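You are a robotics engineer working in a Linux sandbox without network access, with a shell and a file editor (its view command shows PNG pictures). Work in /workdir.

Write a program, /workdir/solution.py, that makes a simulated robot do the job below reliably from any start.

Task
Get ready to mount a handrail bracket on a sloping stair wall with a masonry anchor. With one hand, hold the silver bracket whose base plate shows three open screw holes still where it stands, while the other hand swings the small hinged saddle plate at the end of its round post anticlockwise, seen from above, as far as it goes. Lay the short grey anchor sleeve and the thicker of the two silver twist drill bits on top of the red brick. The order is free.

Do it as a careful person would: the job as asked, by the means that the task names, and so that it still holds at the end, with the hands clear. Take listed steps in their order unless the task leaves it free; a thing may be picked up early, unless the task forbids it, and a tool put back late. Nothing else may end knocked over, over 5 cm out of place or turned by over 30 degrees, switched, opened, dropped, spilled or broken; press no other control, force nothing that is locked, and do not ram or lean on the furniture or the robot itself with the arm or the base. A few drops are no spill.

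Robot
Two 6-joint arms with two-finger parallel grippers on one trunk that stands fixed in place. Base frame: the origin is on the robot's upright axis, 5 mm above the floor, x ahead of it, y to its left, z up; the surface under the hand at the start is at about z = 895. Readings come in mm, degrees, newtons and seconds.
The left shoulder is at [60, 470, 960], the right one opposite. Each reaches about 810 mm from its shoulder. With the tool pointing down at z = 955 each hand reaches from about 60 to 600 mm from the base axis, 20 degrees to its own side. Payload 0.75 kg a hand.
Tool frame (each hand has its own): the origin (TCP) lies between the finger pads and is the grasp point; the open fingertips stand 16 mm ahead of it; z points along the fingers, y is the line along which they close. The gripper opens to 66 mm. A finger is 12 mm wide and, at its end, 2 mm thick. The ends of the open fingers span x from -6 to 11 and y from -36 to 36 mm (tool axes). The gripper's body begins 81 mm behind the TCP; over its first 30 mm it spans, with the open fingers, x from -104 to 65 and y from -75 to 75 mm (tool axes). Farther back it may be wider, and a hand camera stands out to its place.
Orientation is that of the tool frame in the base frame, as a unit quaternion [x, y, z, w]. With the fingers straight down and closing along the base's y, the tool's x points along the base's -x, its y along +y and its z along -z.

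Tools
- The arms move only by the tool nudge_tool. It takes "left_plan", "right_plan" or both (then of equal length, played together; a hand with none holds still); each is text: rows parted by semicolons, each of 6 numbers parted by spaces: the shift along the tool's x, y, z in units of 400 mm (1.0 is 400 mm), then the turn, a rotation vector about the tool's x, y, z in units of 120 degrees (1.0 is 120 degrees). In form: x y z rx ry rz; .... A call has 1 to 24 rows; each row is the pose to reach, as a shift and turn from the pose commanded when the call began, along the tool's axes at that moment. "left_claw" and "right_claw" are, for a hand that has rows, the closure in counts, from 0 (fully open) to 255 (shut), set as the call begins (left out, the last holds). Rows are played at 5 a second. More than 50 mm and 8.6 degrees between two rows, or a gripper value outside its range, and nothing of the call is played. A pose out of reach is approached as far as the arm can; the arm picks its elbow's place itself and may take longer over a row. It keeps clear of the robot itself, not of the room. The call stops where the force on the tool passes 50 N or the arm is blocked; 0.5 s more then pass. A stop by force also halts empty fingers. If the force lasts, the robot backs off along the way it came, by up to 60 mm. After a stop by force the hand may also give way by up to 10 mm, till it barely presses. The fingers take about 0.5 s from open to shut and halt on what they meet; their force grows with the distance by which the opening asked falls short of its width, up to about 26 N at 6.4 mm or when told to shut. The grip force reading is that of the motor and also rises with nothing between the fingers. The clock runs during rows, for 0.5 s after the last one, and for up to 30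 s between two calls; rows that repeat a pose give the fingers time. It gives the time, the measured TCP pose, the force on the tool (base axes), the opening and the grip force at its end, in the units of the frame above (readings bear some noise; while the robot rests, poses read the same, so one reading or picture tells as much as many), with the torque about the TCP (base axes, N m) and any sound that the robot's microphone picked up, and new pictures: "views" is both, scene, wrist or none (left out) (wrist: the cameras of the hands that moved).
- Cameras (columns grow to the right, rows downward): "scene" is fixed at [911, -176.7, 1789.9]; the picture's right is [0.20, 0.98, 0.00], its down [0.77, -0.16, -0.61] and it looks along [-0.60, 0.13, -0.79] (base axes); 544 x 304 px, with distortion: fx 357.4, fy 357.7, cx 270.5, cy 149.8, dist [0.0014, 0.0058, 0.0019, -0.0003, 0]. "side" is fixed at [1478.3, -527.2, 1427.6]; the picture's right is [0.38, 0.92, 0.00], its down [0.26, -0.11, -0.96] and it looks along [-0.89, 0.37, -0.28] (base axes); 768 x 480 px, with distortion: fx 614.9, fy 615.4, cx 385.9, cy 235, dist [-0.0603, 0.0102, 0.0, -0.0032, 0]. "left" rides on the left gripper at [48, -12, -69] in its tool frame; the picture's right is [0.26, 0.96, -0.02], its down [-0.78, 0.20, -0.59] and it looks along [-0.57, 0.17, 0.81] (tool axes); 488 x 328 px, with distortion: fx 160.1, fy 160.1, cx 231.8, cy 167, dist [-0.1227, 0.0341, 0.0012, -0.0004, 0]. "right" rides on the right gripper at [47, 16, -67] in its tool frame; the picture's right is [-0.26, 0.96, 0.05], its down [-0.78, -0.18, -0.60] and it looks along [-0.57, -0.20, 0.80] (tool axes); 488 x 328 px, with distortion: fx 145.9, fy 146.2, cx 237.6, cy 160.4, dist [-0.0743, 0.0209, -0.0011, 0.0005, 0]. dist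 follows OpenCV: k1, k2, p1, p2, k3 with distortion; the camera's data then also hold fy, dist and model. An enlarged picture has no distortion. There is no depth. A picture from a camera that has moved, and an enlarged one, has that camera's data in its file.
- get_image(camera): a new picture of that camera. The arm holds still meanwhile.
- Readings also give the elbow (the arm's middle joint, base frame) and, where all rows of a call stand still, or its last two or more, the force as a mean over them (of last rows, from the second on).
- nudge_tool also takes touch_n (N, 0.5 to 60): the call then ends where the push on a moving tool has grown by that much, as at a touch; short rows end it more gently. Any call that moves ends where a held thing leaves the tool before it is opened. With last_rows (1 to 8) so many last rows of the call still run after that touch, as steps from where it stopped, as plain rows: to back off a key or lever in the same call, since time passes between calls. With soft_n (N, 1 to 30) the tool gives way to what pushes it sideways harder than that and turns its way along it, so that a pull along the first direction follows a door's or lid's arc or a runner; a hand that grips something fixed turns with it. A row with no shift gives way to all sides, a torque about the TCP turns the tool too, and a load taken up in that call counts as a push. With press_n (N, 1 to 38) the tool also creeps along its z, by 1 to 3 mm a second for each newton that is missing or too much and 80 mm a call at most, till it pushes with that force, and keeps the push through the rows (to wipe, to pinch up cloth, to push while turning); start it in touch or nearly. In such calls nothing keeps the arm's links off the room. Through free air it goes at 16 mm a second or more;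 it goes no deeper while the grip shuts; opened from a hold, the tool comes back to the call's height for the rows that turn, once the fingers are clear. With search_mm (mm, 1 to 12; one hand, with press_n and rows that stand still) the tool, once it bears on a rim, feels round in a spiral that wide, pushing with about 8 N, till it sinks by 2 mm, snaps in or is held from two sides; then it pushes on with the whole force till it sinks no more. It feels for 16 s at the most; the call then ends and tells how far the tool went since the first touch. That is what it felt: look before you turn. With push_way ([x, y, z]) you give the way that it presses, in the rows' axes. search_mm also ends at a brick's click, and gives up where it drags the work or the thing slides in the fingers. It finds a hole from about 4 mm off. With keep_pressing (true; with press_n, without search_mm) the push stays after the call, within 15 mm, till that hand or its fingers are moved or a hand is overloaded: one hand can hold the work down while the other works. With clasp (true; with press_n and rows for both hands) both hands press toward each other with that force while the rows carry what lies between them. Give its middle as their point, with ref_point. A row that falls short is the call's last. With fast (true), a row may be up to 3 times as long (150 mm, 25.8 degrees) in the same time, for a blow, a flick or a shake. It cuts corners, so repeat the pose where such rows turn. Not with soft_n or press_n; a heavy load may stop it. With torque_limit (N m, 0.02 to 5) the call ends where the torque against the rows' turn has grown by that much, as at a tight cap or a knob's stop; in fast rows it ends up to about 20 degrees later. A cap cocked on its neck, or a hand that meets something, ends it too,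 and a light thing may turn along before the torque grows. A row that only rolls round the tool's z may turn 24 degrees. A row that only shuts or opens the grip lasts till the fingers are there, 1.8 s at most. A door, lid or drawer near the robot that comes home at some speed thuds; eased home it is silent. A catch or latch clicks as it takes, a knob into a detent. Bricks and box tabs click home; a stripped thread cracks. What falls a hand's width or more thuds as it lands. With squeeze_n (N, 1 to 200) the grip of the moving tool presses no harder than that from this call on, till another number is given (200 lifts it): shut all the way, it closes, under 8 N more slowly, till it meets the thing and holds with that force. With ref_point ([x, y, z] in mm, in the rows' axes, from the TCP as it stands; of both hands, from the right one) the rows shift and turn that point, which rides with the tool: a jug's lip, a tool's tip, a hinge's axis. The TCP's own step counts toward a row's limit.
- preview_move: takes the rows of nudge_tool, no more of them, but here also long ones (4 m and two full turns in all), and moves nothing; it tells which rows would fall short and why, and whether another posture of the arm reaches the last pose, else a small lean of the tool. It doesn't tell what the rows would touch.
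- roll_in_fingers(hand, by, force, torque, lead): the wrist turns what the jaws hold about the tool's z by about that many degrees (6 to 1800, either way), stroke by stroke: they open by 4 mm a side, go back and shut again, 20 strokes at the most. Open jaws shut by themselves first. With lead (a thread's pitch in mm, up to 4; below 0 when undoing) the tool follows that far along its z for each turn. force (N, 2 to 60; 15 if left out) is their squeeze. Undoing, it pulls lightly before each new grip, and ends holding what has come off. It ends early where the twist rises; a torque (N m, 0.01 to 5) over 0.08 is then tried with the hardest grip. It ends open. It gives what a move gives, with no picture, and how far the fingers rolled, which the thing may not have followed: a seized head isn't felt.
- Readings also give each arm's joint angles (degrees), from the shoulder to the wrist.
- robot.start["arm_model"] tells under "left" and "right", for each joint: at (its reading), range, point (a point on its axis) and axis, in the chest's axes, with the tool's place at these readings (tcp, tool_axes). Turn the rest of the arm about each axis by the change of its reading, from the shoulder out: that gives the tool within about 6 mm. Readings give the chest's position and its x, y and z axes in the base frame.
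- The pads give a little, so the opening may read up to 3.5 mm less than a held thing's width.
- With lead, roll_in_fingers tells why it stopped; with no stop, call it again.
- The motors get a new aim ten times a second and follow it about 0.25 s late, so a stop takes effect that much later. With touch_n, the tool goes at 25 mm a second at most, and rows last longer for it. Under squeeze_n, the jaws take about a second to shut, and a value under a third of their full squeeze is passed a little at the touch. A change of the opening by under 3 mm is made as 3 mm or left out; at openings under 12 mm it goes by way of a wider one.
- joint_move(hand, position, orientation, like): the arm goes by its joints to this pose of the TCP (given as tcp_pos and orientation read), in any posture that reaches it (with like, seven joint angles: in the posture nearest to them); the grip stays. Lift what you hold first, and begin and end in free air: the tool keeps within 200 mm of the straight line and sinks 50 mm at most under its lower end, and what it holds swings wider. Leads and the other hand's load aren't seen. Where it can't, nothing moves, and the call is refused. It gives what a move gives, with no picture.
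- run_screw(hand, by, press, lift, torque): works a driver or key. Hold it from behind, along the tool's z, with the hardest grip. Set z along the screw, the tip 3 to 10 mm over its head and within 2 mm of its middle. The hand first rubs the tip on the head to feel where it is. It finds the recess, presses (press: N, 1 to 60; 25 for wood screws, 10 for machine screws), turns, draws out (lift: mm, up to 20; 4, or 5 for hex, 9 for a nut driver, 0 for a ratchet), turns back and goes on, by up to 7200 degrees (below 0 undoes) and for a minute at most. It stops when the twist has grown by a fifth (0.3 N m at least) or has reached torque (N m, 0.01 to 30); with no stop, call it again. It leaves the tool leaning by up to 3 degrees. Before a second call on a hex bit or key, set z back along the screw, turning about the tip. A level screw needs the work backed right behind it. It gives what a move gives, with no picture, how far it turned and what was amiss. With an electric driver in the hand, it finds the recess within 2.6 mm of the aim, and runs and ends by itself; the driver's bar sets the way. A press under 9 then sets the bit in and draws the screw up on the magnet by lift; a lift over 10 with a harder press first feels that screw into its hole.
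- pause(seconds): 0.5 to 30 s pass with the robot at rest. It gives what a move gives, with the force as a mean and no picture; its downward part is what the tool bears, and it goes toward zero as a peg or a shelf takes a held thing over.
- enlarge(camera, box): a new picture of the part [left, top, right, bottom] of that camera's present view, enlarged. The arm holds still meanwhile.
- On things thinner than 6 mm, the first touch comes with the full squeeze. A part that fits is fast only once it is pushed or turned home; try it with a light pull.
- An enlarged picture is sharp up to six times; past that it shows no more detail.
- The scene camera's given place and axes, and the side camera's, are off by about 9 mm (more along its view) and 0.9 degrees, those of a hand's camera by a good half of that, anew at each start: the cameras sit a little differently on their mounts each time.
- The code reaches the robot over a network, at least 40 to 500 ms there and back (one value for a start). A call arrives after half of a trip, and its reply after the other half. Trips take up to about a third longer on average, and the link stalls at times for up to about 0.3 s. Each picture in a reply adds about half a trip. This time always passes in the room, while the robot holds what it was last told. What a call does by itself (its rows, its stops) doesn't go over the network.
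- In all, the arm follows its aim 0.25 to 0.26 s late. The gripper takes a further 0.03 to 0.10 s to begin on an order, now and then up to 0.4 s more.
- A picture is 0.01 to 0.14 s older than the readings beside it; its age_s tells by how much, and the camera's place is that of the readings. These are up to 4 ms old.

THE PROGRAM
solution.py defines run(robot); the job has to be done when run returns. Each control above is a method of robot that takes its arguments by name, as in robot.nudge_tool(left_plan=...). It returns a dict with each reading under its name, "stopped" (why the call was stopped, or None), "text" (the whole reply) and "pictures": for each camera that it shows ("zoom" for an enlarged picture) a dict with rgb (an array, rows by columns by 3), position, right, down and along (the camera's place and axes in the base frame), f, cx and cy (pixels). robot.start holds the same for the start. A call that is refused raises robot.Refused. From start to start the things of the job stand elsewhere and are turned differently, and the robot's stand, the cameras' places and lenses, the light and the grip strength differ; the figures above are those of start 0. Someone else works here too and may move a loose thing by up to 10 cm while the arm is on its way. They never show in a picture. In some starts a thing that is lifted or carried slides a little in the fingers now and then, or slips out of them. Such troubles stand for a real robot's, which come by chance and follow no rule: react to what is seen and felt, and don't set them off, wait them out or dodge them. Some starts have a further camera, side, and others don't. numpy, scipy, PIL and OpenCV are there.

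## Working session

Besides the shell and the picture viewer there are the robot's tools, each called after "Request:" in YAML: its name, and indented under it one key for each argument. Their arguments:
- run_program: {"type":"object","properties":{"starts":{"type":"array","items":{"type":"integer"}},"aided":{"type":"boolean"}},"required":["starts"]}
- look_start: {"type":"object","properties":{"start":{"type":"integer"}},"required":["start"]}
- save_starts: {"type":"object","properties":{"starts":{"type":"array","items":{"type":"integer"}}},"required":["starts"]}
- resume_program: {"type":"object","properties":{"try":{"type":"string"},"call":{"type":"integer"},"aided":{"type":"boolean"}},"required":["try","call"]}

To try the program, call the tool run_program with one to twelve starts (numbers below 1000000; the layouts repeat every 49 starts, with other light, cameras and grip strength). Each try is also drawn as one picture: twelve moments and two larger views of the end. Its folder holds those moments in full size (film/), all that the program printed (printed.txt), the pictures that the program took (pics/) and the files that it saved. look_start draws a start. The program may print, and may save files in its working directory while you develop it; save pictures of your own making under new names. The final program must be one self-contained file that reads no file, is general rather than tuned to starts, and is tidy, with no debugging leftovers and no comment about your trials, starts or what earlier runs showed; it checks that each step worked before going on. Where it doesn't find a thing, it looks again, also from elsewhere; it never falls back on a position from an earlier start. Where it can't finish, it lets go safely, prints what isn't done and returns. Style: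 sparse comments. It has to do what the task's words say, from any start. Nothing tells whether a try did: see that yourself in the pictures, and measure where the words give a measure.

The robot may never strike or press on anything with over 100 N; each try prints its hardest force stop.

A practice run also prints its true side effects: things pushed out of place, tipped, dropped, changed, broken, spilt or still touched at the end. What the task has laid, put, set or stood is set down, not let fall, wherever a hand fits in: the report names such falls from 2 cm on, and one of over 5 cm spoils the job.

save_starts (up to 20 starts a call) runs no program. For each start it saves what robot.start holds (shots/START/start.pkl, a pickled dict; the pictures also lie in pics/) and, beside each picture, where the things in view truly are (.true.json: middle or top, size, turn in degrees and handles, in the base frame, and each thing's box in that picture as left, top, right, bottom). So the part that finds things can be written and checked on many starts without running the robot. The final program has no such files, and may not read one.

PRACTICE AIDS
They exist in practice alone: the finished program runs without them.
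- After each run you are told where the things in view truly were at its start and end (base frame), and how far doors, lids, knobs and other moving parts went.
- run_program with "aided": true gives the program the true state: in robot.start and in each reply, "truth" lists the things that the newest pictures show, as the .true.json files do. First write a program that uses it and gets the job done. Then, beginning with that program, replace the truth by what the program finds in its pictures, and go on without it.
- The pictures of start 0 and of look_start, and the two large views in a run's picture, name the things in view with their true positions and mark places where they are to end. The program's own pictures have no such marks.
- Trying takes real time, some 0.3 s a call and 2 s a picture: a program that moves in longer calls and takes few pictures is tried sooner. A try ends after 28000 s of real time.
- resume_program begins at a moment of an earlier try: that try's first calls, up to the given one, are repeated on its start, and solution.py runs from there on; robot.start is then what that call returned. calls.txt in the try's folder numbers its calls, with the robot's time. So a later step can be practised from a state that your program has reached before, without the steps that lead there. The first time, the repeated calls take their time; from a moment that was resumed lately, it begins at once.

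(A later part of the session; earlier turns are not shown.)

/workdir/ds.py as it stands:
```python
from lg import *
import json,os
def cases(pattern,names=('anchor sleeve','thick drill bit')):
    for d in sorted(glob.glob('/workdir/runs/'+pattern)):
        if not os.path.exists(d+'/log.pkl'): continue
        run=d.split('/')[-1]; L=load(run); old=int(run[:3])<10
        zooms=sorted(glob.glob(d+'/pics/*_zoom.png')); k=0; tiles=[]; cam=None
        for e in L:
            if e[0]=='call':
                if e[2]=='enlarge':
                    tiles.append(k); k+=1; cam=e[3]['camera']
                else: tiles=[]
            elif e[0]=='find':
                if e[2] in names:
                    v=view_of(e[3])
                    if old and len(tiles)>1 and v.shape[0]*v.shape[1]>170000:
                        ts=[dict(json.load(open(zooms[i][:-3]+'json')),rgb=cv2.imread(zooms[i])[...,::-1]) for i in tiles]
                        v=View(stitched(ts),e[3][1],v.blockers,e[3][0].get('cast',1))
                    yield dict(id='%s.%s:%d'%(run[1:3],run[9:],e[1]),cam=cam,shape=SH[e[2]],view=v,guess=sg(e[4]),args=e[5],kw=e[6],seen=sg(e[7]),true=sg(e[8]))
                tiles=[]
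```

```bash
cd /workdir && cat p3_arm.py p4_plan.py
```

```text
# The robot

class Linkage:
    """Waist, shoulder, elbow and a spherical wrist, for either arm in the right arm's signs."""
    used = [0, 1, 3, 4, 5, 6]
    straightest = 34

    def __init__(self, start, side):
        model = start['arm_model'][side]
        mirror = np.sign(model['axis'][0][2])
        self.signs = np.array([mirror, 1, 1, mirror, 1, mirror])
        self.low, self.high = np.sort(np.array(model['range'])[self.used] * self.signs[:, None], axis=1).T
        self.low[2] = self.straightest
        at = np.array(model['at'])[self.used] * self.signs
        shoulder, elbow, wrist = (np.array(model['point'][i]) for i in (1, 3, 5))
        self.shoulder = shoulder + start['chest position']
        self.upper, self.fore, self.hand = size(elbow - shoulder), size(wrist - elbow), size(model['tcp'] - wrist)
        self.crank = heading((about_z(-at[0]) @ (elbow - shoulder))[[2, 0]]) - at[1]

    def forward(self, q):
        waist = about_z(q[0])
        fore = waist @ about_y(q[1] + q[2])
        axes = fore @ about_z(q[3]) @ about_y(q[4]) @ about_z(q[5])
        elbow = self.shoulder + self.upper * (waist @ about_y(q[1] + self.crank))[:, 2]
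        return Pose(elbow + self.fore * fore[:, 2] + self.hand * axes[:, 2], axes)

    def inverse(self, pose):
        wrist = pose(-self.hand * Z) - self.shoulder
        cosine = (wrist @ wrist - self.upper ** 2 - self.fore ** 2) / (2 * self.upper * self.fore)
        if abs(cosine) >= 1:
            return None
        bend = np.arccos(cosine)
        upper = heading([wrist[2], size(wrist[:2])]) - heading([self.upper + self.fore * cosine, self.fore * np.sin(bend)])
        q = [heading(wrist), upper - self.crank, np.degrees(bend) + self.crank]
        m = (about_z(q[0]) @ about_y(q[1] + q[2])).T @ pose.axes
        q = np.array(q + [heading(m[:2, 2]), heading([m[2, 2], size(m[:2, 2])]), heading([-m[2, 0], m[2, 1]])])
        return q if ((q >= self.low) & (q <= self.high)).all() else None

    def strain(self, pose):
        """A cost that grows towards the joints' ends and the straight wrist; infinite out of reach."""
        q = self.inverse(pose)
        if q is None:
            return np.inf
        room = np.r_[np.minimum(q - self.low, self.high - q) - 5, q[4] - 15, (115 - abs(q[3])) / 2]
        return np.inf if room.min() < 0 else float((np.maximum(1 - room / 18, 0) ** 2).sum())

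    def jacobian(self, q, point):
        here = self.forward(q)
        steps = [self.forward(q + d) for d in 0.01 * np.eye(6)]
        return np.column_stack([np.r_[s(point) - here(point), turn_of(s.axes @ here.axes.T)] for s in steps]) / 0.01


class Arm:
    # How far a joint's aim must swing over before the joint follows a reversal.
    play = np.array([0.25, 1.5, 0.45, 0.15, 0.3, 0.15])

    def __init__(self, cell, side):
        self.cell, self.side = cell, side
        self.linkage = Linkage(cell.robot.start, side)
        picture = cell.robot.start['pictures'][side]
        self.camera = View(picture)
        self.mount = self.pose.inverse() @ Pose(self.camera.eye, self.camera.axes)
        self.lens_error, self.calibrated, self.load = np.zeros(3), False, None
        self.reset_aim()

    def reading(self, name):
        return self.cell.readings[f'{self.side}_{name}']

    @property
    def pose(self):
        return Pose(self.reading('tcp_pos'), Rotation.from_quat(self.reading('orientation')).as_matrix())

    @property
    def joints(self):
        return np.array(self.reading('joint angles'))[self.linkage.used] * self.linkage.signs

    @property
    def opening(self):
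        return self.reading('gripper_width')

    def reset_aim(self):
        self.aim, self.way = self.joints, np.zeros(6)

    def rows(self, aims):
        origin = self.linkage.forward(self.aim).inverse()
        steps = [origin @ self.linkage.forward(q) for q in aims]
        return ';'.join(' '.join(f'{v:.6f}' for v in np.r_[s.place / 400, turn_of(s.axes) / 120]) for s in steps)

    def send(self, aims, **options):
        for first in range(0, len(aims), 24):
            self.cell.play({self: aims[first:first + 24]}, **options)

    def turn_joints(self, changes):
        """Play a row for each change of the joints, taking up their play where they reverse."""
        aims = [self.aim]
        for change in changes:
            way = np.where(np.abs(change) > 0.05, np.sign(change), self.way)
            aims.append(aims[-1] + change + self.play * (way - self.way) / 2)
            self.way = way
        self.send(aims[1:])

    def path(self, start, goal, pace):
        """Joint angles along the fingertips' straight way between two poses, or None."""
        first, last = self.linkage.inverse(start), self.linkage.inverse(goal)
        if last is None:
            return None
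        first = self.joints if first is None else first
        rows = int(max(size(goal(TIP) - start(TIP)) / pace, size((last - first)[3:]) / 5.5)) + 1
        path = [first]
        for share in np.arange(1, rows + 1) / rows:
            axes = self.linkage.forward(first + share * (last - first)).axes
            q = self.linkage.inverse(Pose.putting(TIP, start(TIP) + share * (goal(TIP) - start(TIP)), axes))
            if q is None or np.abs(q - path[-1]).max() > 25:
                return None
            path.append(q)

    def go(self, goal, pace=25.0):
        path = self.path(self.pose, goal, pace)
        if path is None:
            raise Trouble(f'the {self.side} arm has no way to its goal')
        self.turn_joints(np.vstack([np.diff(path, axis=0), np.zeros(6)]))

    def swing_to(self, goal):
        """Go by the joints, which also works from a stretched or odd posture."""
        joints = self.linkage.inverse(goal)
        like = np.insert(joints * self.linkage.signs, 2, 0)
        reply = self.cell.robot.joint_move(hand=self.side, position=goal.place.tolist(), like=like.tolist(),
                                           orientation=Rotation.from_matrix(goal.axes).as_quat().tolist())
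        self.cell.readings.update(reply)
        self.reset_aim()
        if reply['stopped']:
            raise Trouble(f"a move fell short: {reply['stopped']}")
        self.aim = joints

    def edge(self, shift, axes, point=TIP):
        """One small step of a point of the hand; the other joints spare the stiff shoulder a reversal."""
        jacobian = self.linkage.jacobian(self.joints, point)
        twist = turn_of(axes @ self.pose.axes.T)
        weights = np.array([1, 1, 1, 0.6, 0.6, 0.6])
        wanted = np.r_[shift, twist * min(1, 3 / max(size(twist), 1e-6))] * weights
        for free in (np.ones(6), np.array([1, 0, 1, 1, 1, 1])):
            j = jacobian * weights[:, None] * free
            change = np.linalg.solve(j.T @ j + 0.03 * np.eye(6), j.T @ wanted)
            if change[1] * self.way[1] >= 0 or abs(change[1]) > 1.2:
                break
        self.turn_joints([change])

    def settle(self, goal, point=TIP, tolerance=1.2, rounds=5):
        for _ in range(rounds):
            miss = goal(point) - self.pose(point)
            twist = size(turn_of(goal.axes @ self.pose.axes.T))
            if size(miss) < tolerance and twist < 2 + tolerance / 3:
                return
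            if size(miss) > 12 or twist > 4:
                self.go(goal, 12)
            else:
                self.edge(0.85 * miss, goal.axes, point)

    def grip(self, opening, rows=2, **options):
        claw = int(round(255 * (1 - opening / FULL_OPENING)))
        self.send([self.aim] * rows, **{f'{self.side}_claw': claw}, **options)

    def clasp(self, thinnest, thickest):
        self.load = thinnest, thickest
        self.grip(0, squeeze_n=26)
        self.check_hold()

    @property
    def holds(self):
        return self.load is not None and self.load[0] < self.opening < self.load[1]

    def check_hold(self):
        if not self.holds:
            raise Trouble(f'the {self.side} hand has no proper hold, at {self.opening:.0f} mm')

    def release(self):
        if self.load:
            self.load = None
            self.grip(FULL_OPENING if self.opening > 12 else 17)

    def touch_down(self, goal):
        """Lower the fingertips over their goal until they sink no more; gives the aim at the first touch."""
        heights, aims = [np.inf] * 3, []
        while self.pose(TIP)[2] > goal(TIP)[2] - 22:
            heights.append(self.pose(TIP)[2])
            aims.append(self.aim)
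            if heights[-4] - heights[-1] < 1.2:
                return aims[-4]
            sinking = heights[-2] - heights[-1] > 1
            self.edge((goal(TIP) - self.pose(TIP)) * [0.6, 0.6, 0] * sinking - 2.5 * Z, goal.axes if sinking else self.pose.axes)
        raise Trouble('the hand met no surface')

    def set_down(self, goal):
        """Let go with the fingertips just off the surface, so that they do not drag it as they open."""
        self.settle(goal.moved(20 * Z), tolerance=3)
        self.send([self.touch_down(goal)])
        height = self.pose(TIP)[2] + 0.8 + 3 * abs(self.pose.axes[2, 1])
        for _ in range(10):
            if self.pose(TIP)[2] < height:
                self.edge(1.5 * Z, self.pose.axes)
        self.release()

    def view(self, points, detail, blockers):
        whole, lens = copy(self.camera), self.pose @ self.mount
        shift = self.pose.axes @ self.lens_error
        whole.eye, whole.axes = lens.place + shift, lens.axes
        picture = self.cell.enlarged(self.side, whole, points, detail)
        other = self.cell.other(self)
        hands = [(self.pose, fingers(round(self.opening)), 1), (other.pose, hand_solids(other.opening), 4)]
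        return picture and View(picture, shift, hands + blockers, self.camera.cast)

    def calibrate(self):
        """Find the camera's true place on the hand from the open fingertips."""
        if self.calibrated:
            return
        tips = self.pose(FINGERTIPS.outline(None, 0)[0])
        view = self.view(np.vstack([around(tip, 14, 14) for tip in tips]), 0, [])
        view.blockers = []
        error = FINGERTIPS.lens_error(view, self.pose)
        if error is not None:
            self.lens_error, self.calibrated = error, True


class Cell:
    """The robot with its latest readings and its cameras."""

    def __init__(self, robot):
        self.robot = robot
        self.readings = dict(robot.start)
        self.arms = [Arm(self, side) for side in ('left', 'right')]
        self.scene = View(robot.start['pictures']['scene'])
        self.scene_error = np.zeros(3)

    def other(self, arm):
        return self.arms[arm is self.arms[0]]

    def play(self, aims, **options):
        """Play each arm's joint aims as rows, together."""
        reply = self.robot.nudge_tool(**{f'{arm.side}_plan': arm.rows(rows) for arm, rows in aims.items()}, **options)
        self.readings.update(reply)
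        for arm, rows in aims.items():
            arm.aim = rows[-1]
        if reply['stopped'] or 'out of reach' in reply['text']:
            for arm in aims:
                arm.reset_aim()
            raise Trouble(f"a move fell short: {reply['stopped'] or 'out of reach'}")

    def enlarged(self, name, whole, points, detail):
        """A picture of these points with about detail pixels a mm, joined from tiles; None if they are out of view."""
        pixels = whole.project(points)
        low, high = np.maximum(pixels.min(0), 0), np.minimum(pixels.max(0), whole.shape)
        if (high - low).min() < 8:
            return None
        zoom = min(detail / whole.scale(points.mean(0)), 6)
        counts = np.ceil((high - low) * zoom / whole.shape - 0.15).clip(1).astype(int)
        step = (high - low) / counts
        tiles = []
        for index in np.array(list(np.ndindex(*counts))):
            box = np.r_[low + step * index - 3, low + step * (index + 1) + 3].clip(0, np.tile(whole.shape, 2))
            tiles.append(self.robot.enlarge(camera=name, box=[int(v) for v in box])['pictures']['zoom'])
        return stitched(tiles)

    def view(self, points, detail, blockers):
        picture = self.enlarged('scene', self.scene, points - self.scene_error, detail)
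        hands = [(arm.pose, hand_solids(arm.opening), 5) for arm in self.arms]
        return picture and View(picture, self.scene_error, hands + blockers, self.scene.cast)


def stitched(tiles):
    """One picture from overlapping tiles, blended since each has an exposure of its own."""
    if len(tiles) == 1:
        return tiles[0]
    focal = tiles[0]['f']
    frames = [(np.array([[0, 0], t['rgb'].shape[1::-1]]) - [t['cx'], t['cy']]) * focal / t['f'] for t in tiles]
    low, high = np.vstack(frames).min(0), np.vstack(frames).max(0)
    total = 30 * np.append(np.median([tile['rgb'][::9, ::9] for tile in tiles], axis=(0, 1, 2)), 1).astype(np.float32)
    for tile, frame in zip(tiles, frames):
        rows, columns = (np.minimum(np.arange(n), np.arange(n)[::-1]) for n in tile['rgb'].shape[:2])
        weight = np.minimum.outer(rows, columns)[..., None].astype(np.float32) ** 2
        place = np.column_stack([np.eye(2) * focal / tile['f'], frame[0] - low])
        total = total + cv2.warpAffine(np.dstack([tile['rgb'] * weight, weight]), place, (high - low).astype(int))
    return dict(tiles[0], rgb=total[..., :3] / total[..., 3:], cx=-low[0], cy=-low[1])


def around(centre, radius, height=0.0):
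    """Points on a level ring, and on its copies above and below."""
    ring = arc(centre, radius * X, radius * Y, np.arange(0, 360, 30))[0]
    return np.vstack([ring - height * Z, ring + height * Z])


# Plans: hand poses in the frame of the thing that they work on

POST_GRIP, SADDLE_GRIP = np.array([3.0, 0, 5]), np.array([3.0, 0, 7.5])
OVERTURN = 7.0


def attitude(course, lean, tilt=0.0):
    """Fingers down and camera ahead, leant forward, tilted sideways and set on a course."""
    return about_z(course) @ turn(tilt * X) @ about_y(-lean) @ DOWN


def backed(pose, distance, rise=0.0):
    return pose.moved(rise * Z - distance * pose.axes[:, 2])


def crowding(gap, least, ample):
    return np.inf if gap < least else 2 * max(0.0, (ample - gap) / (ample - least)) ** 2


def lowest(pose):
    return pose(skin_of(HAND_BODY))[:, 2].min()


def cheapest(options, further):
    """The (cost, choice) option that is cheapest with its further cost added, which is slow to reckon."""
    lead = np.inf, None
    for cost, choice in sorted(options, key=lambda option: option[0]):
        if cost >= lead[0]:
            break
        lead = min(lead, (cost + further(choice), choice), key=lambda option: option[0])
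    return lead


def chosen(options, further, excuse):
    _, choice = cheapest(options, further)
    if choice is None:
        raise Hopeless(excuse)
    return choice


def holds(arm, bracket, hindrance):
    for facing, lean, tilt in product((1, -1), range(15, 61, 15), range(-60, 61, 15)):
        spot = BRACKET.pivot * Z + (-5 if abs(tilt) <= 15 else 20) * X
        hold = Pose.putting(POST_GRIP, spot, attitude(90 - 90 * facing, facing * lean, tilt))
        pose = bracket @ hold
        cost = 3 * max(arm.linkage.strain(p) for p in (pose, backed(pose, 50, 35)))
        if cost < np.inf:
            cost += (facing < 0) * 0.4 + (tilt / 60) ** 2 + ((lean - 25) / 50) ** 2 + crowding(lowest(hold), 15, 50)
            yield cost + hindrance(pose, FULL_OPENING), hold


def twists(arm, bracket, angles, hindrance):
    """Grips across the saddle, in its own frame: from edge to edge or, when tilted, from corner to corner."""
    for facing, lean, tilt, askew in product((1, -1), range(-15, 61, 15), range(-48, 49, 12), (-10, 0, 10, 20)):
        spot = np.array([7.5, 0, np.clip(14.8 - 13.3 * np.tan(np.radians(abs(tilt))), 0, 8)])
        twist = Pose.putting(SADDLE_GRIP, spot, attitude(90 + 90 * facing - askew, facing * lean, tilt))
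        first, last = (bracket @ BRACKET.saddle(angle) @ twist for angle in angles)
        cost = 3 * max(arm.linkage.strain(p) for p in (backed(first, 45, 25), first, last, backed(last, 32, 10)))
        if cost < np.inf:
            cost += (facing < 0) * 0.7 + (askew / 12) ** 2 + (tilt / 50) ** 2 + ((lean - 25) / 50) ** 2
            cost += crowding(lowest(BRACKET.saddle(0) @ twist), 15, 50)
            yield cost + max(hindrance(pose, FULL_OPENING) for pose in (first, last)), twist


def plan_swing(arms, bracket, hindrance):
    """Holder, hold, turner and twist."""
    def between(choice):
        _, hold, _, twist = choice
        return max(crowding(clearance(hold, hand_solids(16), BRACKET.saddle(angle) @ twist, hand_solids(FULL_OPENING)), 15, 45)
                   for angle in angles)

    angles = bracket.angle, BRACKET.stop + OVERTURN
    options = [(a + b, (holder, hold, turner, twist)) for holder, turner in (arms, arms[::-1]) for (a, hold), (b, twist)
               in product(holds(holder, bracket.pose, hindrance), twists(turner, bracket.pose, angles, hindrance))]
    return chosen(options, between, 'it is not within reach of both hands')


@lru_cache(maxsize=None)
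def pinch(course, lean, tilt):
    """The hand on a rod that lies along the course at the origin, its fingertips down on the surface."""
    axes = attitude(course, lean, tilt)
    return Pose.putting(TIP, 5 * abs(axes[2, 0]) * Z, axes)


def plan_laying(arm, rod, lean, brick, taken):
    """The cost of laying a rod on the brick, clear of the rods on it, and the hand's pose for that."""
    def hand_at(x, y, course, tilt):
        return pinch(course, lean, tilt).moved([x, y, BRICK.height])

    def further(choice):
        hand = hand_at(*choice)
        cost = 3 * arm.linkage.strain((brick @ hand).moved(20 * Z))
        if cost < np.inf:
            spot = Pose((*choice[:2], BRICK.height), about_z(choice[2]))
            for other in taken:
                cost += crowding(clearance(spot, rod.solids, *other), 14, 38)
                cost += crowding(clearance(hand, fingers(18), *other), 5, 18)
        return cost

    options = []
    for x, y, course, tilt in product(range(-80, 81, 20), range(-33, 34, 11), range(0, 360, 20), range(-45, 46, 15)):
        ends = np.abs([x, y]) + rod.radius * np.abs(about_z(course)[:2, 0])
        overhang = max(0, *(ends - [92, 40]))
        options.append(((x / 45) ** 2 + (y / 20) ** 2 + (tilt / 24) ** 2 + (overhang / 12) ** 2, (x, y, course, tilt)))
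    cost, choice = cheapest(options, further)
    return cost, choice and hand_at(*choice)


def plan_pick(arms, rod, place, brick, hindrance, taken):
    """Arm, lean and pinch; the lean has to suit the laying too, since the rod must come down level."""
    @lru_cache(maxsize=None)
    def laying(arm, lean):
        return plan_laying(arm, rod, lean, brick, taken)[0]

    def further(choice):
        arm, lean, hand = choice
        return hindrance(place @ hand, rod.width + 9) + laying(arm, lean)

    options = []
    for arm, course, lean, tilt in product(arms, (0, 180), range(-32, 33, 8), range(-30, 31, 10)):
        hand = pinch(course, lean, tilt)
        cost = 3 * max(arm.linkage.strain(backed(place @ hand, *way)) for way in ((0, 0), (0, 90), (60, 40)))
        options.append((cost + (lean / 26) ** 2 + (tilt / 14) ** 2 + crowding(lowest(hand), 14, 30), (arm, lean, hand)))
    return chosen(options, further, f'no hand can take the {rod.name} to the brick')
```

```bash
cd /workdir && cat p5_job.py dev.py
```

```text
# The job

class Job:
    bench = [(x, y) for y in (0, 240, -240, 480, -480) for x in (400, 560)]
    attempts = 6

    def __init__(self, robot):
        self.cell = Cell(robot)
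        self.troubles = (Trouble, robot.Refused)
        self.table = 895.0
        self.known = {}
        self.swung = False
        self.carried, self.laid = set(), {}
        self.goes, self.failures = Counter(), []

    # Looking

    def obstacles(self, but):
        return [(seen.pose, shape.solids) for shape, seen in self.known.items() if shape.bulky and shape is not but]

    def scan(self, camera, shape, centre, reach, height):
        """The thing within reach of a place, however it is turned, or None."""
        blockers = [(pose, solids, 3) for pose, solids in self.obstacles(shape) if camera is self.cell and shape.bulky]
        view = camera.view(around(centre + shape.middle, reach + shape.radius, shape.middle[2]), shape.detail, blockers)
        seen = view and shape.find(view, Sighting(Pose(centre)), reach, 180, height)
        return replace(seen, pose=seen.pose.level()) if seen and shape.confirms(view, seen) else None

    def look_out(self, shape, centre):
        """Search a part of the bench with the nearer hand's camera, from high above it."""
        arm = min(self.cell.arms, key=lambda one: size(one.linkage.shoulder - centre))
        self.park(self.cell.other(arm))
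        for lean in range(0, -50, -6):
            axes = attitude(heading(arm.linkage.shoulder - centre), lean)
            gaze = axes @ about_y(-16) @ Z
            pose = Pose.putting(LENS, centre + gaze * (self.table + 350 - centre[2]) / gaze[2], axes)
            if arm.linkage.strain(pose) < 1:
                self.travel(arm, pose)
                arm.calibrate()
                return self.scan(arm, shape, centre, 160, 8)
        return None

    def survey(self, shape, overview=True):
        """Find a thing on the bench with the scene camera, else from one lookout after another."""
        spots = [np.array([x, y, self.table]) for x, y in self.bench]
        if shape.bulky:
            areas = [(np.array([500, y, self.table]), 270, 1) for y in (50, -450, 550)]
        else:
            likely = self.known[shape].pose.place if shape in self.known else self.known[BRICK].pose.place - 140 * X
            spots = [np.r_[likely[:2], self.table]] + sorted(spots, key=lambda spot: size(spot - likely))
            areas = [(spots[0], 130, 8)]
        overviews = (self.scan(self.cell, shape, *area) for area in areas if overview)
        for seen in chain(overviews, (self.look_out(shape, spot) for spot in spots)):
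            if seen and not seen.on_red:
                self.known[shape] = seen
                return seen
        raise Hopeless(f'the {shape.name} is nowhere in sight')

    def sight(self, arm, shape, guess, reach):
        """The thing as this hand's camera sees it, within reach of the guess."""
        view = arm.view(around(guess.pose(shape.middle), shape.radius + reach + 15, shape.middle[2] + 8), shape.detail, [])
        seen = view and shape.find(view, guess, reach, 4 + reach / 3, min(3 + reach / 5, 10))
        if not seen or seen.score < shape.least_score:
            raise Trouble(f'the {arm.side} hand does not see the {shape.name} where it was')
        return seen

    def align_scene(self, bracket):
        """Make the scene camera and the table's height agree with what a hand has seen from close by."""
        seen = self.scan(self.cell, BRACKET, bracket.place, 70, 1)
        if seen:
            self.cell.scene_error = self.cell.scene_error + bracket.place - seen.pose.place
        self.table = bracket.place[2]
        self.known[BRACKET] = Sighting(bracket, seen.angle if seen else BRACKET.stop)

    # Moving

    def hindrance(self, shape):
        """The cost of a hand's pose at this thing: for being near others, and for having failed before."""
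        def cost(pose, opening):
            gaps = [clearance(pose, hand_solids(opening), *obstacle) for obstacle in self.obstacles(shape)]
            repeats = sum(size(turn_of(pose.axes @ axes.T)) < 14 for thing, axes in self.failures if thing is shape)
            return 0.7 * repeats + 12 * sum(crowding(gap, -10, 26) for gap in gaps)
        return cost

    def travel(self, arm, goal, height=210):
        """Go over the clutter to a pose above the work."""
        for level in (height, 170, 130, 0):
            way = [pose.moved(max(self.table + min(level, height) - pose(TIP)[2], 0) * Z) for pose in (arm.pose, goal)] + [goal]
            if all(arm.path(a, b, 25) is not None for a, b in zip([arm.pose] + way, way)):
                for pose in way:
                    arm.settle(pose, tolerance=10, rounds=2)
                return
        raise Trouble(f'the {arm.side} arm finds no way to its goal')

    def park(self, arm):
        way = np.array([190, -0.3 * arm.linkage.shoulder[1], 0])
        place = (arm.linkage.shoulder + way) * [1, 1, 0] + (self.table + 300) * Z
        goal = Pose.putting(TIP, place, attitude(heading(-way), 0))
        if size(arm.pose(TIP) - place) > 40:
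            try:
                self.travel(arm, goal)
            except self.troubles:
                arm.swing_to(goal)

    def clear_away(self):
        """Back off from the work and park; a hand that holds something lets go last."""
        for arm in sorted(self.cell.arms, key=lambda one: -one.opening):
            with suppress(*self.troubles):
                arm.release()
                if arm.pose(TIP)[2] < self.table + 100:
                    arm.go(backed(arm.pose, 32, 10), 10)
            with suppress(*self.troubles):
                self.park(arm)
                if arm.opening < FULL_OPENING - 1:
                    arm.grip(FULL_OPENING)

    def close_in(self, arm, shape, seen, hand, stages):
        """Approach a pose on a thing, looking again at each stage."""
        for back, rise, reach in stages:
            arm.settle(backed(seen.pose @ hand, back, rise), tolerance=1 + (back + rise) / 12)
            seen = self.sight(arm, shape, seen, reach)
        return seen

    # The saddle

    def swing_saddle(self, overview):
        self.survey(BRICK)
        bracket = self.survey(BRACKET, overview)
        holder, hold, turner, twist = plan_swing(self.cell.arms, bracket, self.hindrance(BRACKET))
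        self.park(turner)
        self.travel(holder, backed(bracket.pose @ hold, 50, 45))
        holder.calibrate()
        seen = self.sight(holder, BRACKET, bracket, 65)
        seen = self.close_in(holder, BRACKET, seen, hold, [(50, 10, 15), (20, 0, 8), (0, 0, 6)])
        holder.settle(seen.pose @ hold, POST_GRIP, 0.8)
        holder.clasp(12, 19)
        seen = replace(seen, pose=seen.pose.level())
        self.turn_saddle(turner, twist, seen)
        self.clear_away()
        self.align_scene(seen.pose)
        if self.known[BRACKET].angle < BRACKET.stop - 9:
            raise Trouble('the saddle has not stayed at its stop')
        self.swung = True

    def turn_saddle(self, arm, twist, seen):
        """Turn a little past the stop, which the give of the wrists takes up."""
        self.travel(arm, backed(seen.pose @ BRACKET.saddle(seen.angle) @ twist, 45, 25))
        arm.calibrate()
        seen = self.sight(arm, BRACKET, seen, 35)
        seen = self.close_in(arm, BRACKET, seen, BRACKET.saddle(seen.angle) @ twist, [(25, 5, 15), (5, 0, 8), (0, 0, 6)])
        for _ in range(2):
            arm.settle(seen.pose @ BRACKET.saddle(seen.angle) @ twist, SADDLE_GRIP, 0.8)
            arm.clasp(21, 44)
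            pivot = Pose(seen.pose(BRACKET.pivot))
            hand, swing = pivot.inverse() @ arm.pose, max(BRACKET.stop - seen.angle, 0) + OVERTURN
            for angle in np.linspace(0, swing, int(swing / 8) + 2)[1:]:
                arm.go(pivot.swung(angle) @ hand)
                PEEK(self, arm, seen, angle)
            arm.release()
            seen = self.sight(arm, BRACKET, replace(seen, angle=BRACKET.stop), 15)
            if seen.angle > BRACKET.stop - 5:
                return
        raise Trouble('the saddle is short of its stop')

    # The rods

    def check_laid(self, rod):
        top = self.survey(BRICK).pose(BRICK.height * Z)
        seen = self.scan(self.cell, rod, top, 100, 8)
        if not (seen and seen.on_red) and size(self.known[rod].pose.place - top) < BRICK.radius:
            seen = self.look_out(rod, top)
        if seen and seen.on_red:
            self.laid[rod] = seen.pose

    def lay(self, rod, overview):
        brick = self.survey(BRICK)
        place = self.survey(rod, overview)
        taken = [(brick.pose.inverse() @ pose, other.solids) for other, pose in self.laid.items()]
        arm, lean, hand = plan_pick(self.cell.arms, rod, place.pose, brick.pose, self.hindrance(rod), taken)
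        self.park(self.cell.other(arm))
        self.pick(arm, rod, place, hand)
        source = arm.pose
        self.carried.add(rod)
        try:
            arm.go(source.moved(35 * Z), 8)
            self.carry(arm, rod, lean, brick, taken)
        finally:
            if arm.holds:
                self.travel(arm, source.moved(40 * Z), BRICK.height + 35)
                arm.set_down(source)
            self.known[rod] = Sighting(Pose(arm.pose(TIP)))

    def pick(self, arm, rod, place, hand):
        self.travel(arm, backed(place.pose @ hand, 60, 40))
        arm.calibrate()
        seen = self.sight(arm, rod, place, 50)
        arm.grip(42, 1)
        seen = self.close_in(arm, rod, seen, hand, [(40, 20, 15), (20, 10, 8)])
        arm.grip(rod.width + 9, 1)
        arm.settle(backed(seen.pose @ hand, 0, 15))
        arm.touch_down(seen.pose @ hand)
        arm.clasp(rod.width - 3.8, rod.width + 3)

    def carry(self, arm, rod, lean, brick, taken):
        for _ in range(4):
            _, hand = plan_laying(arm, rod, lean, brick.pose, taken)
            if hand is None:
                break
            self.travel(arm, backed(brick.pose @ hand, 0, 38), BRICK.height + 38)
            arm.check_hold()
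            expected, brick = brick, self.sight(arm, BRICK, brick, 115)
            if size(brick.pose(hand.place) - expected.pose(hand.place)) < 22:
                return arm.set_down(brick.pose @ hand)
        raise Trouble(f'the {arm.side} hand does not get to the brick')

    # The whole

    def attempt(self, shape):
        self.goes[shape] += 1
        overview = self.goes[shape] % 3 > 0
        try:
            if shape is BRACKET:
                self.swing_saddle(overview)
            else:
                self.lay(shape, overview)
        except self.troubles as trouble:
            print(f'{shape.name}: {trouble}')
            self.failures += [(shape, arm.pose.axes) for arm in self.cell.arms]
            self.goes[shape] += 2 * isinstance(trouble, Hopeless)
        self.clear_away()

    def undone(self):
        self.laid = {}
        for rod in self.carried:
            with suppress(*self.troubles):
                self.check_laid(rod)
            self.clear_away()
        return [BRACKET] * (not self.swung) + [rod for rod in (BIT, SLEEVE) if rod not in self.laid]

    def work(self):
        """Do what can be done; gives the things that are left."""
        for arm in self.cell.arms:
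            arm.calibrate()
        self.clear_away()
        while True:
            undone = self.undone()
            hopeful = [shape for shape in undone if self.goes[shape] < self.attempts]
            if not hopeful:
                return undone
            self.attempt(hopeful[0])


def run(robot):
    for shape in Job(robot).work():
        print('Not done:', 'the saddle is not at its stop' if shape is BRACKET else f'the {shape.name} is not on the brick')



# ---- dev hooks
import pickle as _pk, time as _time
_T, _LOG, _PIC = {}, [], {}
_NAMES = {'bracket': 'bare handrail bracket', 'brick': 'brick', 'anchor sleeve': 'lead anchor', 'thick drill bit': 'thick masonry bit'}


def _true(name):
    t = _T.get(_NAMES.get(name))
    if not t:
        return None
    if name == 'bracket':
        A = about_z(t['yaw'] + 90)
        s = _T['bracket saddle']
        return Sighting(Pose(np.array(s['pivot']) - A @ BRACKET.pivot, A), s['now'])
    if name == 'brick':
        return Sighting(Pose(t['centre'][:2] + [t['foot_top_z'][0]], about_z(t['yaw'])))
    return Sighting(Pose(np.array(t['centre']) - 4.3 * Z, about_z(t['yaw'] + 90)))


class _Spy:
    def __init__(self, robot):
        self._r, self.start, self.Refused, self.n = robot, robot.start, robot.Refused, 0
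        _T.update({t['name']: t for t in robot.start.get('truth') or []})

    def __getattr__(self, name):
        def call(**kw):
            r = getattr(self._r, name)(**kw)
            self.n += 1
            _T.update({t['name']: t for t in r.get('truth') or []})
            _LOG.append(('call', self.n, name, kw, {k: v for k, v in r.items() if k not in ('pictures', 'text')},
                         [l for l in r['text'].split('\n') if 'reach' in l or 'sound' in l.lower() or 'stop' in l.lower()]))
            return r
        return call


_view_init, _find, _rfind, _run = View.__init__, Shape.find, Rod.find, run


def _init(self, picture, shift=0.0, blockers=(), cast=1):
    _view_init(self, picture, shift, blockers, cast)
    self.source = (dict(picture, cast=cast), shift)


def _keep(view):
    picture, shift = view.source
    return (dict(picture, rgb=cv2.imencode('.png', np.round(picture['rgb']).astype(np.uint8))[1]), shift,
            [(p.place, p.axes, [s.corners for s in ss], m) for p, ss, m in view.blockers])


def _plain(s):
    return s and (s.pose.place, s.pose.axes, s.angle, s.score)


def _logged_find(self, view, guess, *a, **k):
    t0 = _time.time()
    seen = (_find if self.bulky else _rfind)(self, view, guess, *a, **k)
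    true = _true(self.name)
    _LOG.append(('find', _SPY.n, self.name, _keep(view), _plain(guess), a, k, _plain(seen), _plain(true)))
    ref = true or guess
    yaw = (heading(seen.pose.axes[:, 0]) - heading(ref.pose.axes[:, 0]) + self.symmetry / 2) % self.symmetry - self.symmetry / 2
    _say('%3d %-7s s%.2f d%s y%.0f a%.0f/%.0f %.1fs' % (_SPY.n, self.name[-7:], seen.score, np.round(seen.pose.place - ref.pose.place).astype(int), yaw, seen.angle, ref.angle, _time.time() - t0))
    return seen


_OUT = []
_print = print


def _say(*a):
    _OUT.append(' '.join(str(x) for x in a))


def print(*a):
    _say(*a)
    if _LOUD:
        _print(*a)


def run(robot):
    global _SPY
    _SPY = _Spy(robot)
    View.__init__, Shape.find, Rod.find = _init, _logged_find, _logged_find
    _LOG.append(('start', {k: v for k, v in robot.start.items() if k != 'pictures'}))
    try:
        _run(_SPY)
    finally:
        _pk.dump(_LOG, open('log.pkl', 'wb'))
        open('dev.txt', 'w').write('\n'.join(_OUT) + '\n')
_LOUD = True


def PEEK(job, arm, seen, angle):
    with suppress(Trouble):
        job.sight(arm, BRACKET, replace(seen, angle=seen.angle + angle), 10)
```

```bash
cd /workdir && cat t8.py t9.py t11.py bm.py; ls runs | head -50; du -sh runs
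```

```text
# evaluates rod finder: best true / best false candidate per case -> R.pkl; t9.py shows
from ds import *
from multiprocessing import Pool
cv2.setNumThreads(1)
def one(run):
    R=[]
    for c in cases(run):
        v,t,sh=c['view'],c['true'],c['shape']; reach=c['args'][0]
        z=c['guess'].pose.place[2]; z=t.pose.place[2] if abs(z-t.pose.place[2])<30 else z
        g=Pose(np.r_[c['guess'].pose.place[:2],z]); chart=Chart(v,g(sh.middle),reach+sh.radius+25)
        F=[sh.measured(chart,p,9) for p in chart.strips(sh.length,sh.width)]
        yaw=lambda s:(heading(s.pose.axes[:,0])-heading(t.pose.axes[:,0])+90)%180-90
        ok=lambda s:size(s.pose.place-t.pose.place)<40 and abs(yaw(s))<25
        vis=v.shows(t.pose(np.array([X,0*X,-X])*(sh.radius+12))).all() and np.abs(t.pose.place-g.place).max()<min(reach+20,reach+20 if z==t.pose.place[2] else 0)
        for k in(1,0):
            S=[s for s in F if ok(s)==k and s.score>0 and (k or reach>40)]
            if k and not vis or not k and not S: continue
            s=best(S) if S else t
            gr=np.dstack(list(np.meshgrid(np.arange(-60,60,.5),np.arange(-18,18,.5)))+[np.full((72,240),4.5)])
            R.append(dict(id=c['id']+c['cam'][0],name=sh.name[0],ok=k,score=s.score,yaw=yaw(s),red=s.on_red,raw=getattr(s,'raw',{}),dbg=getattr(s,'dbg',None),im=sample(v.rgb,v.project(s.pose(gr))).clip(0,255).astype(np.uint8)[...,::-1]))
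    return R
if __name__=='__main__':
    runs=[d.split('/')[-1] for p in sys.argv[1:] for d in sorted(glob.glob('/workdir/runs/'+p))]
    pickle.dump(sum(Pool(2).map(one,runs,1),[]),open('R.pkl','wb'))
from ds import *
R=pickle.load(open('R.pkl','rb'))
for n in'at':
    T=[r for r in R if r['ok'] and r['name']==n]; F=[r for r in R if not r['ok'] and r['name']==n]
    print(n,'true',len(T),'<.25:',sum(r['score']<.25 for r in T),'<.55:',sum(r['score']<.55 for r in T),'yaw90/98',np.percentile([abs(r['yaw']) for r in T],[90,98]).round(),' false >.25:',sum(r['score']>.25 for r in F),'>.55:',sum(r['score']>.55 for r in F))
    T=[r['raw'] for r in T if r['raw']]
    print('   ',' '.join('%s %.3g/%.3g/%.3g'%(k,*np.percentile([t[k] for t in T],[1,50,99]).round(2)) for k in T[0]))
S=sorted([r for r in R if r['ok'] and r['score']<.7],key=lambda r:r['score'])[:15]+sorted([r for r in R if not r['ok'] and r['score']>.2],key=lambda r:-r['score'])[:15]
ims=[]
for r in S:
    im=np.vstack([np.zeros((18,240,3),np.uint8),r['im'],np.zeros((28,240,3),np.uint8)]); im=np.hstack([im,0*im[:,:40]])
    w=['%s%.3g'%(k,round(float(v),2)) for k,v in r['raw'].items()] or [str(r['dbg'] and np.round(r['dbg'][0]+list(r['dbg'][1:]),1))]
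    for j in(0,1): cv2.putText(im,' '.join(w[6*j:6*j+6]).replace('0.','.'),(0,101+13*j),0,.4,(255,255,255),1)
    ims.append(im)
montage(ims,5,'v/a.png',1,['%s %s %s %.2f'%('FT'[r['ok']],r['name'],r['id'],r['score']) for r in S])
from core import *
import core
from tl import *
import sys,time
class A: pass
def setup(s):
    st=start(s); T=truth(s); arms=[]
    for side in('left','right'):
        a=A(); a.side=side; a.linkage=Linkage(st,side); arms.append(a)
    ax=about_z(T['bare handrail bracket']['yaw']+90); br=Pose(np.array(T['bracket saddle']['pivot'])-ax@BRACKET.pivot,ax)
    t=T['brick']; brick=Pose(t['centre'][:2]+[t['foot_top_z'][0]],about_z(t['yaw']))
    return arms,br,brick,T
core.chosen=lambda o,f,e:cheapest(o,f)
if __name__=='__main__':
  R=[]
  for s in range(39):
    arms,br,brick,T=setup(s); t0=time.time()
    hind=lambda p,o:12*crowding(clearance(p,hand_solids(o),brick,BRICK.solids),-10,26)
    c,ch=plan_swing(arms,Sighting(br),hind)
    R.append((heading(br.axes[:,0])%360,'%d c%.1f %s %.0fs'%(s,c,ch and ch[0].side[0]+' f%d t%.0f a%.0f'%(-np.sign(ch[3].axes[0,0]),np.degrees(np.arcsin(abs(ch[3].axes[2,1]))),np.degrees(np.arcsin(abs(ch[3].axes[0,1])))),time.time()-t0)))
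  print(' | '.join('%.0f:%s'%r for r in sorted(R)))
from lg import *
for run in sys.argv[1:]:
    L=load(run); p0=None;out=[];h0=None;last=None;r=None
    for e in L:
        if e[0]=='call' and 'left_tcp_pos' in e[4]: r=e[4]
        if e[0]!='find' or e[2]!='bracket': continue
        t=sg(e[8]); p0=p0 or t.pose
        g=np.array([-5,0,66]); side='left' if r is None or r['left_gripper_width']<=r['right_gripper_width'] else 'right'
        held=r and r[side+'_gripper_width']<25
        if held and h0 is None: h0=np.array(r[side+'_tcp_pos'])
        c=(*(p0.local(t.pose(g))-g)[:2].round().astype(int),int(round(heading(t.pose.axes[:,0]@p0.axes))),int(t.angle))
        if c!=last: out.append('%d:%d,%d y%d a%d'%(e[1],*c)+(' h%d,%d'%tuple(((r[side+'_tcp_pos']-h0)@p0.axes)[:2].round()) if held else ''))
        last=c
    print(run,' | '.join(out))
003_start1
003_start8
004_start0
005_start1
005_start16
005_start5
006_start2
007_start0
008_start1
008_start24
008_start5
009_start18
009_start2
009_start24
009_start32
010_start18
010_start2
010_start32
010_start6
684M	runs
```

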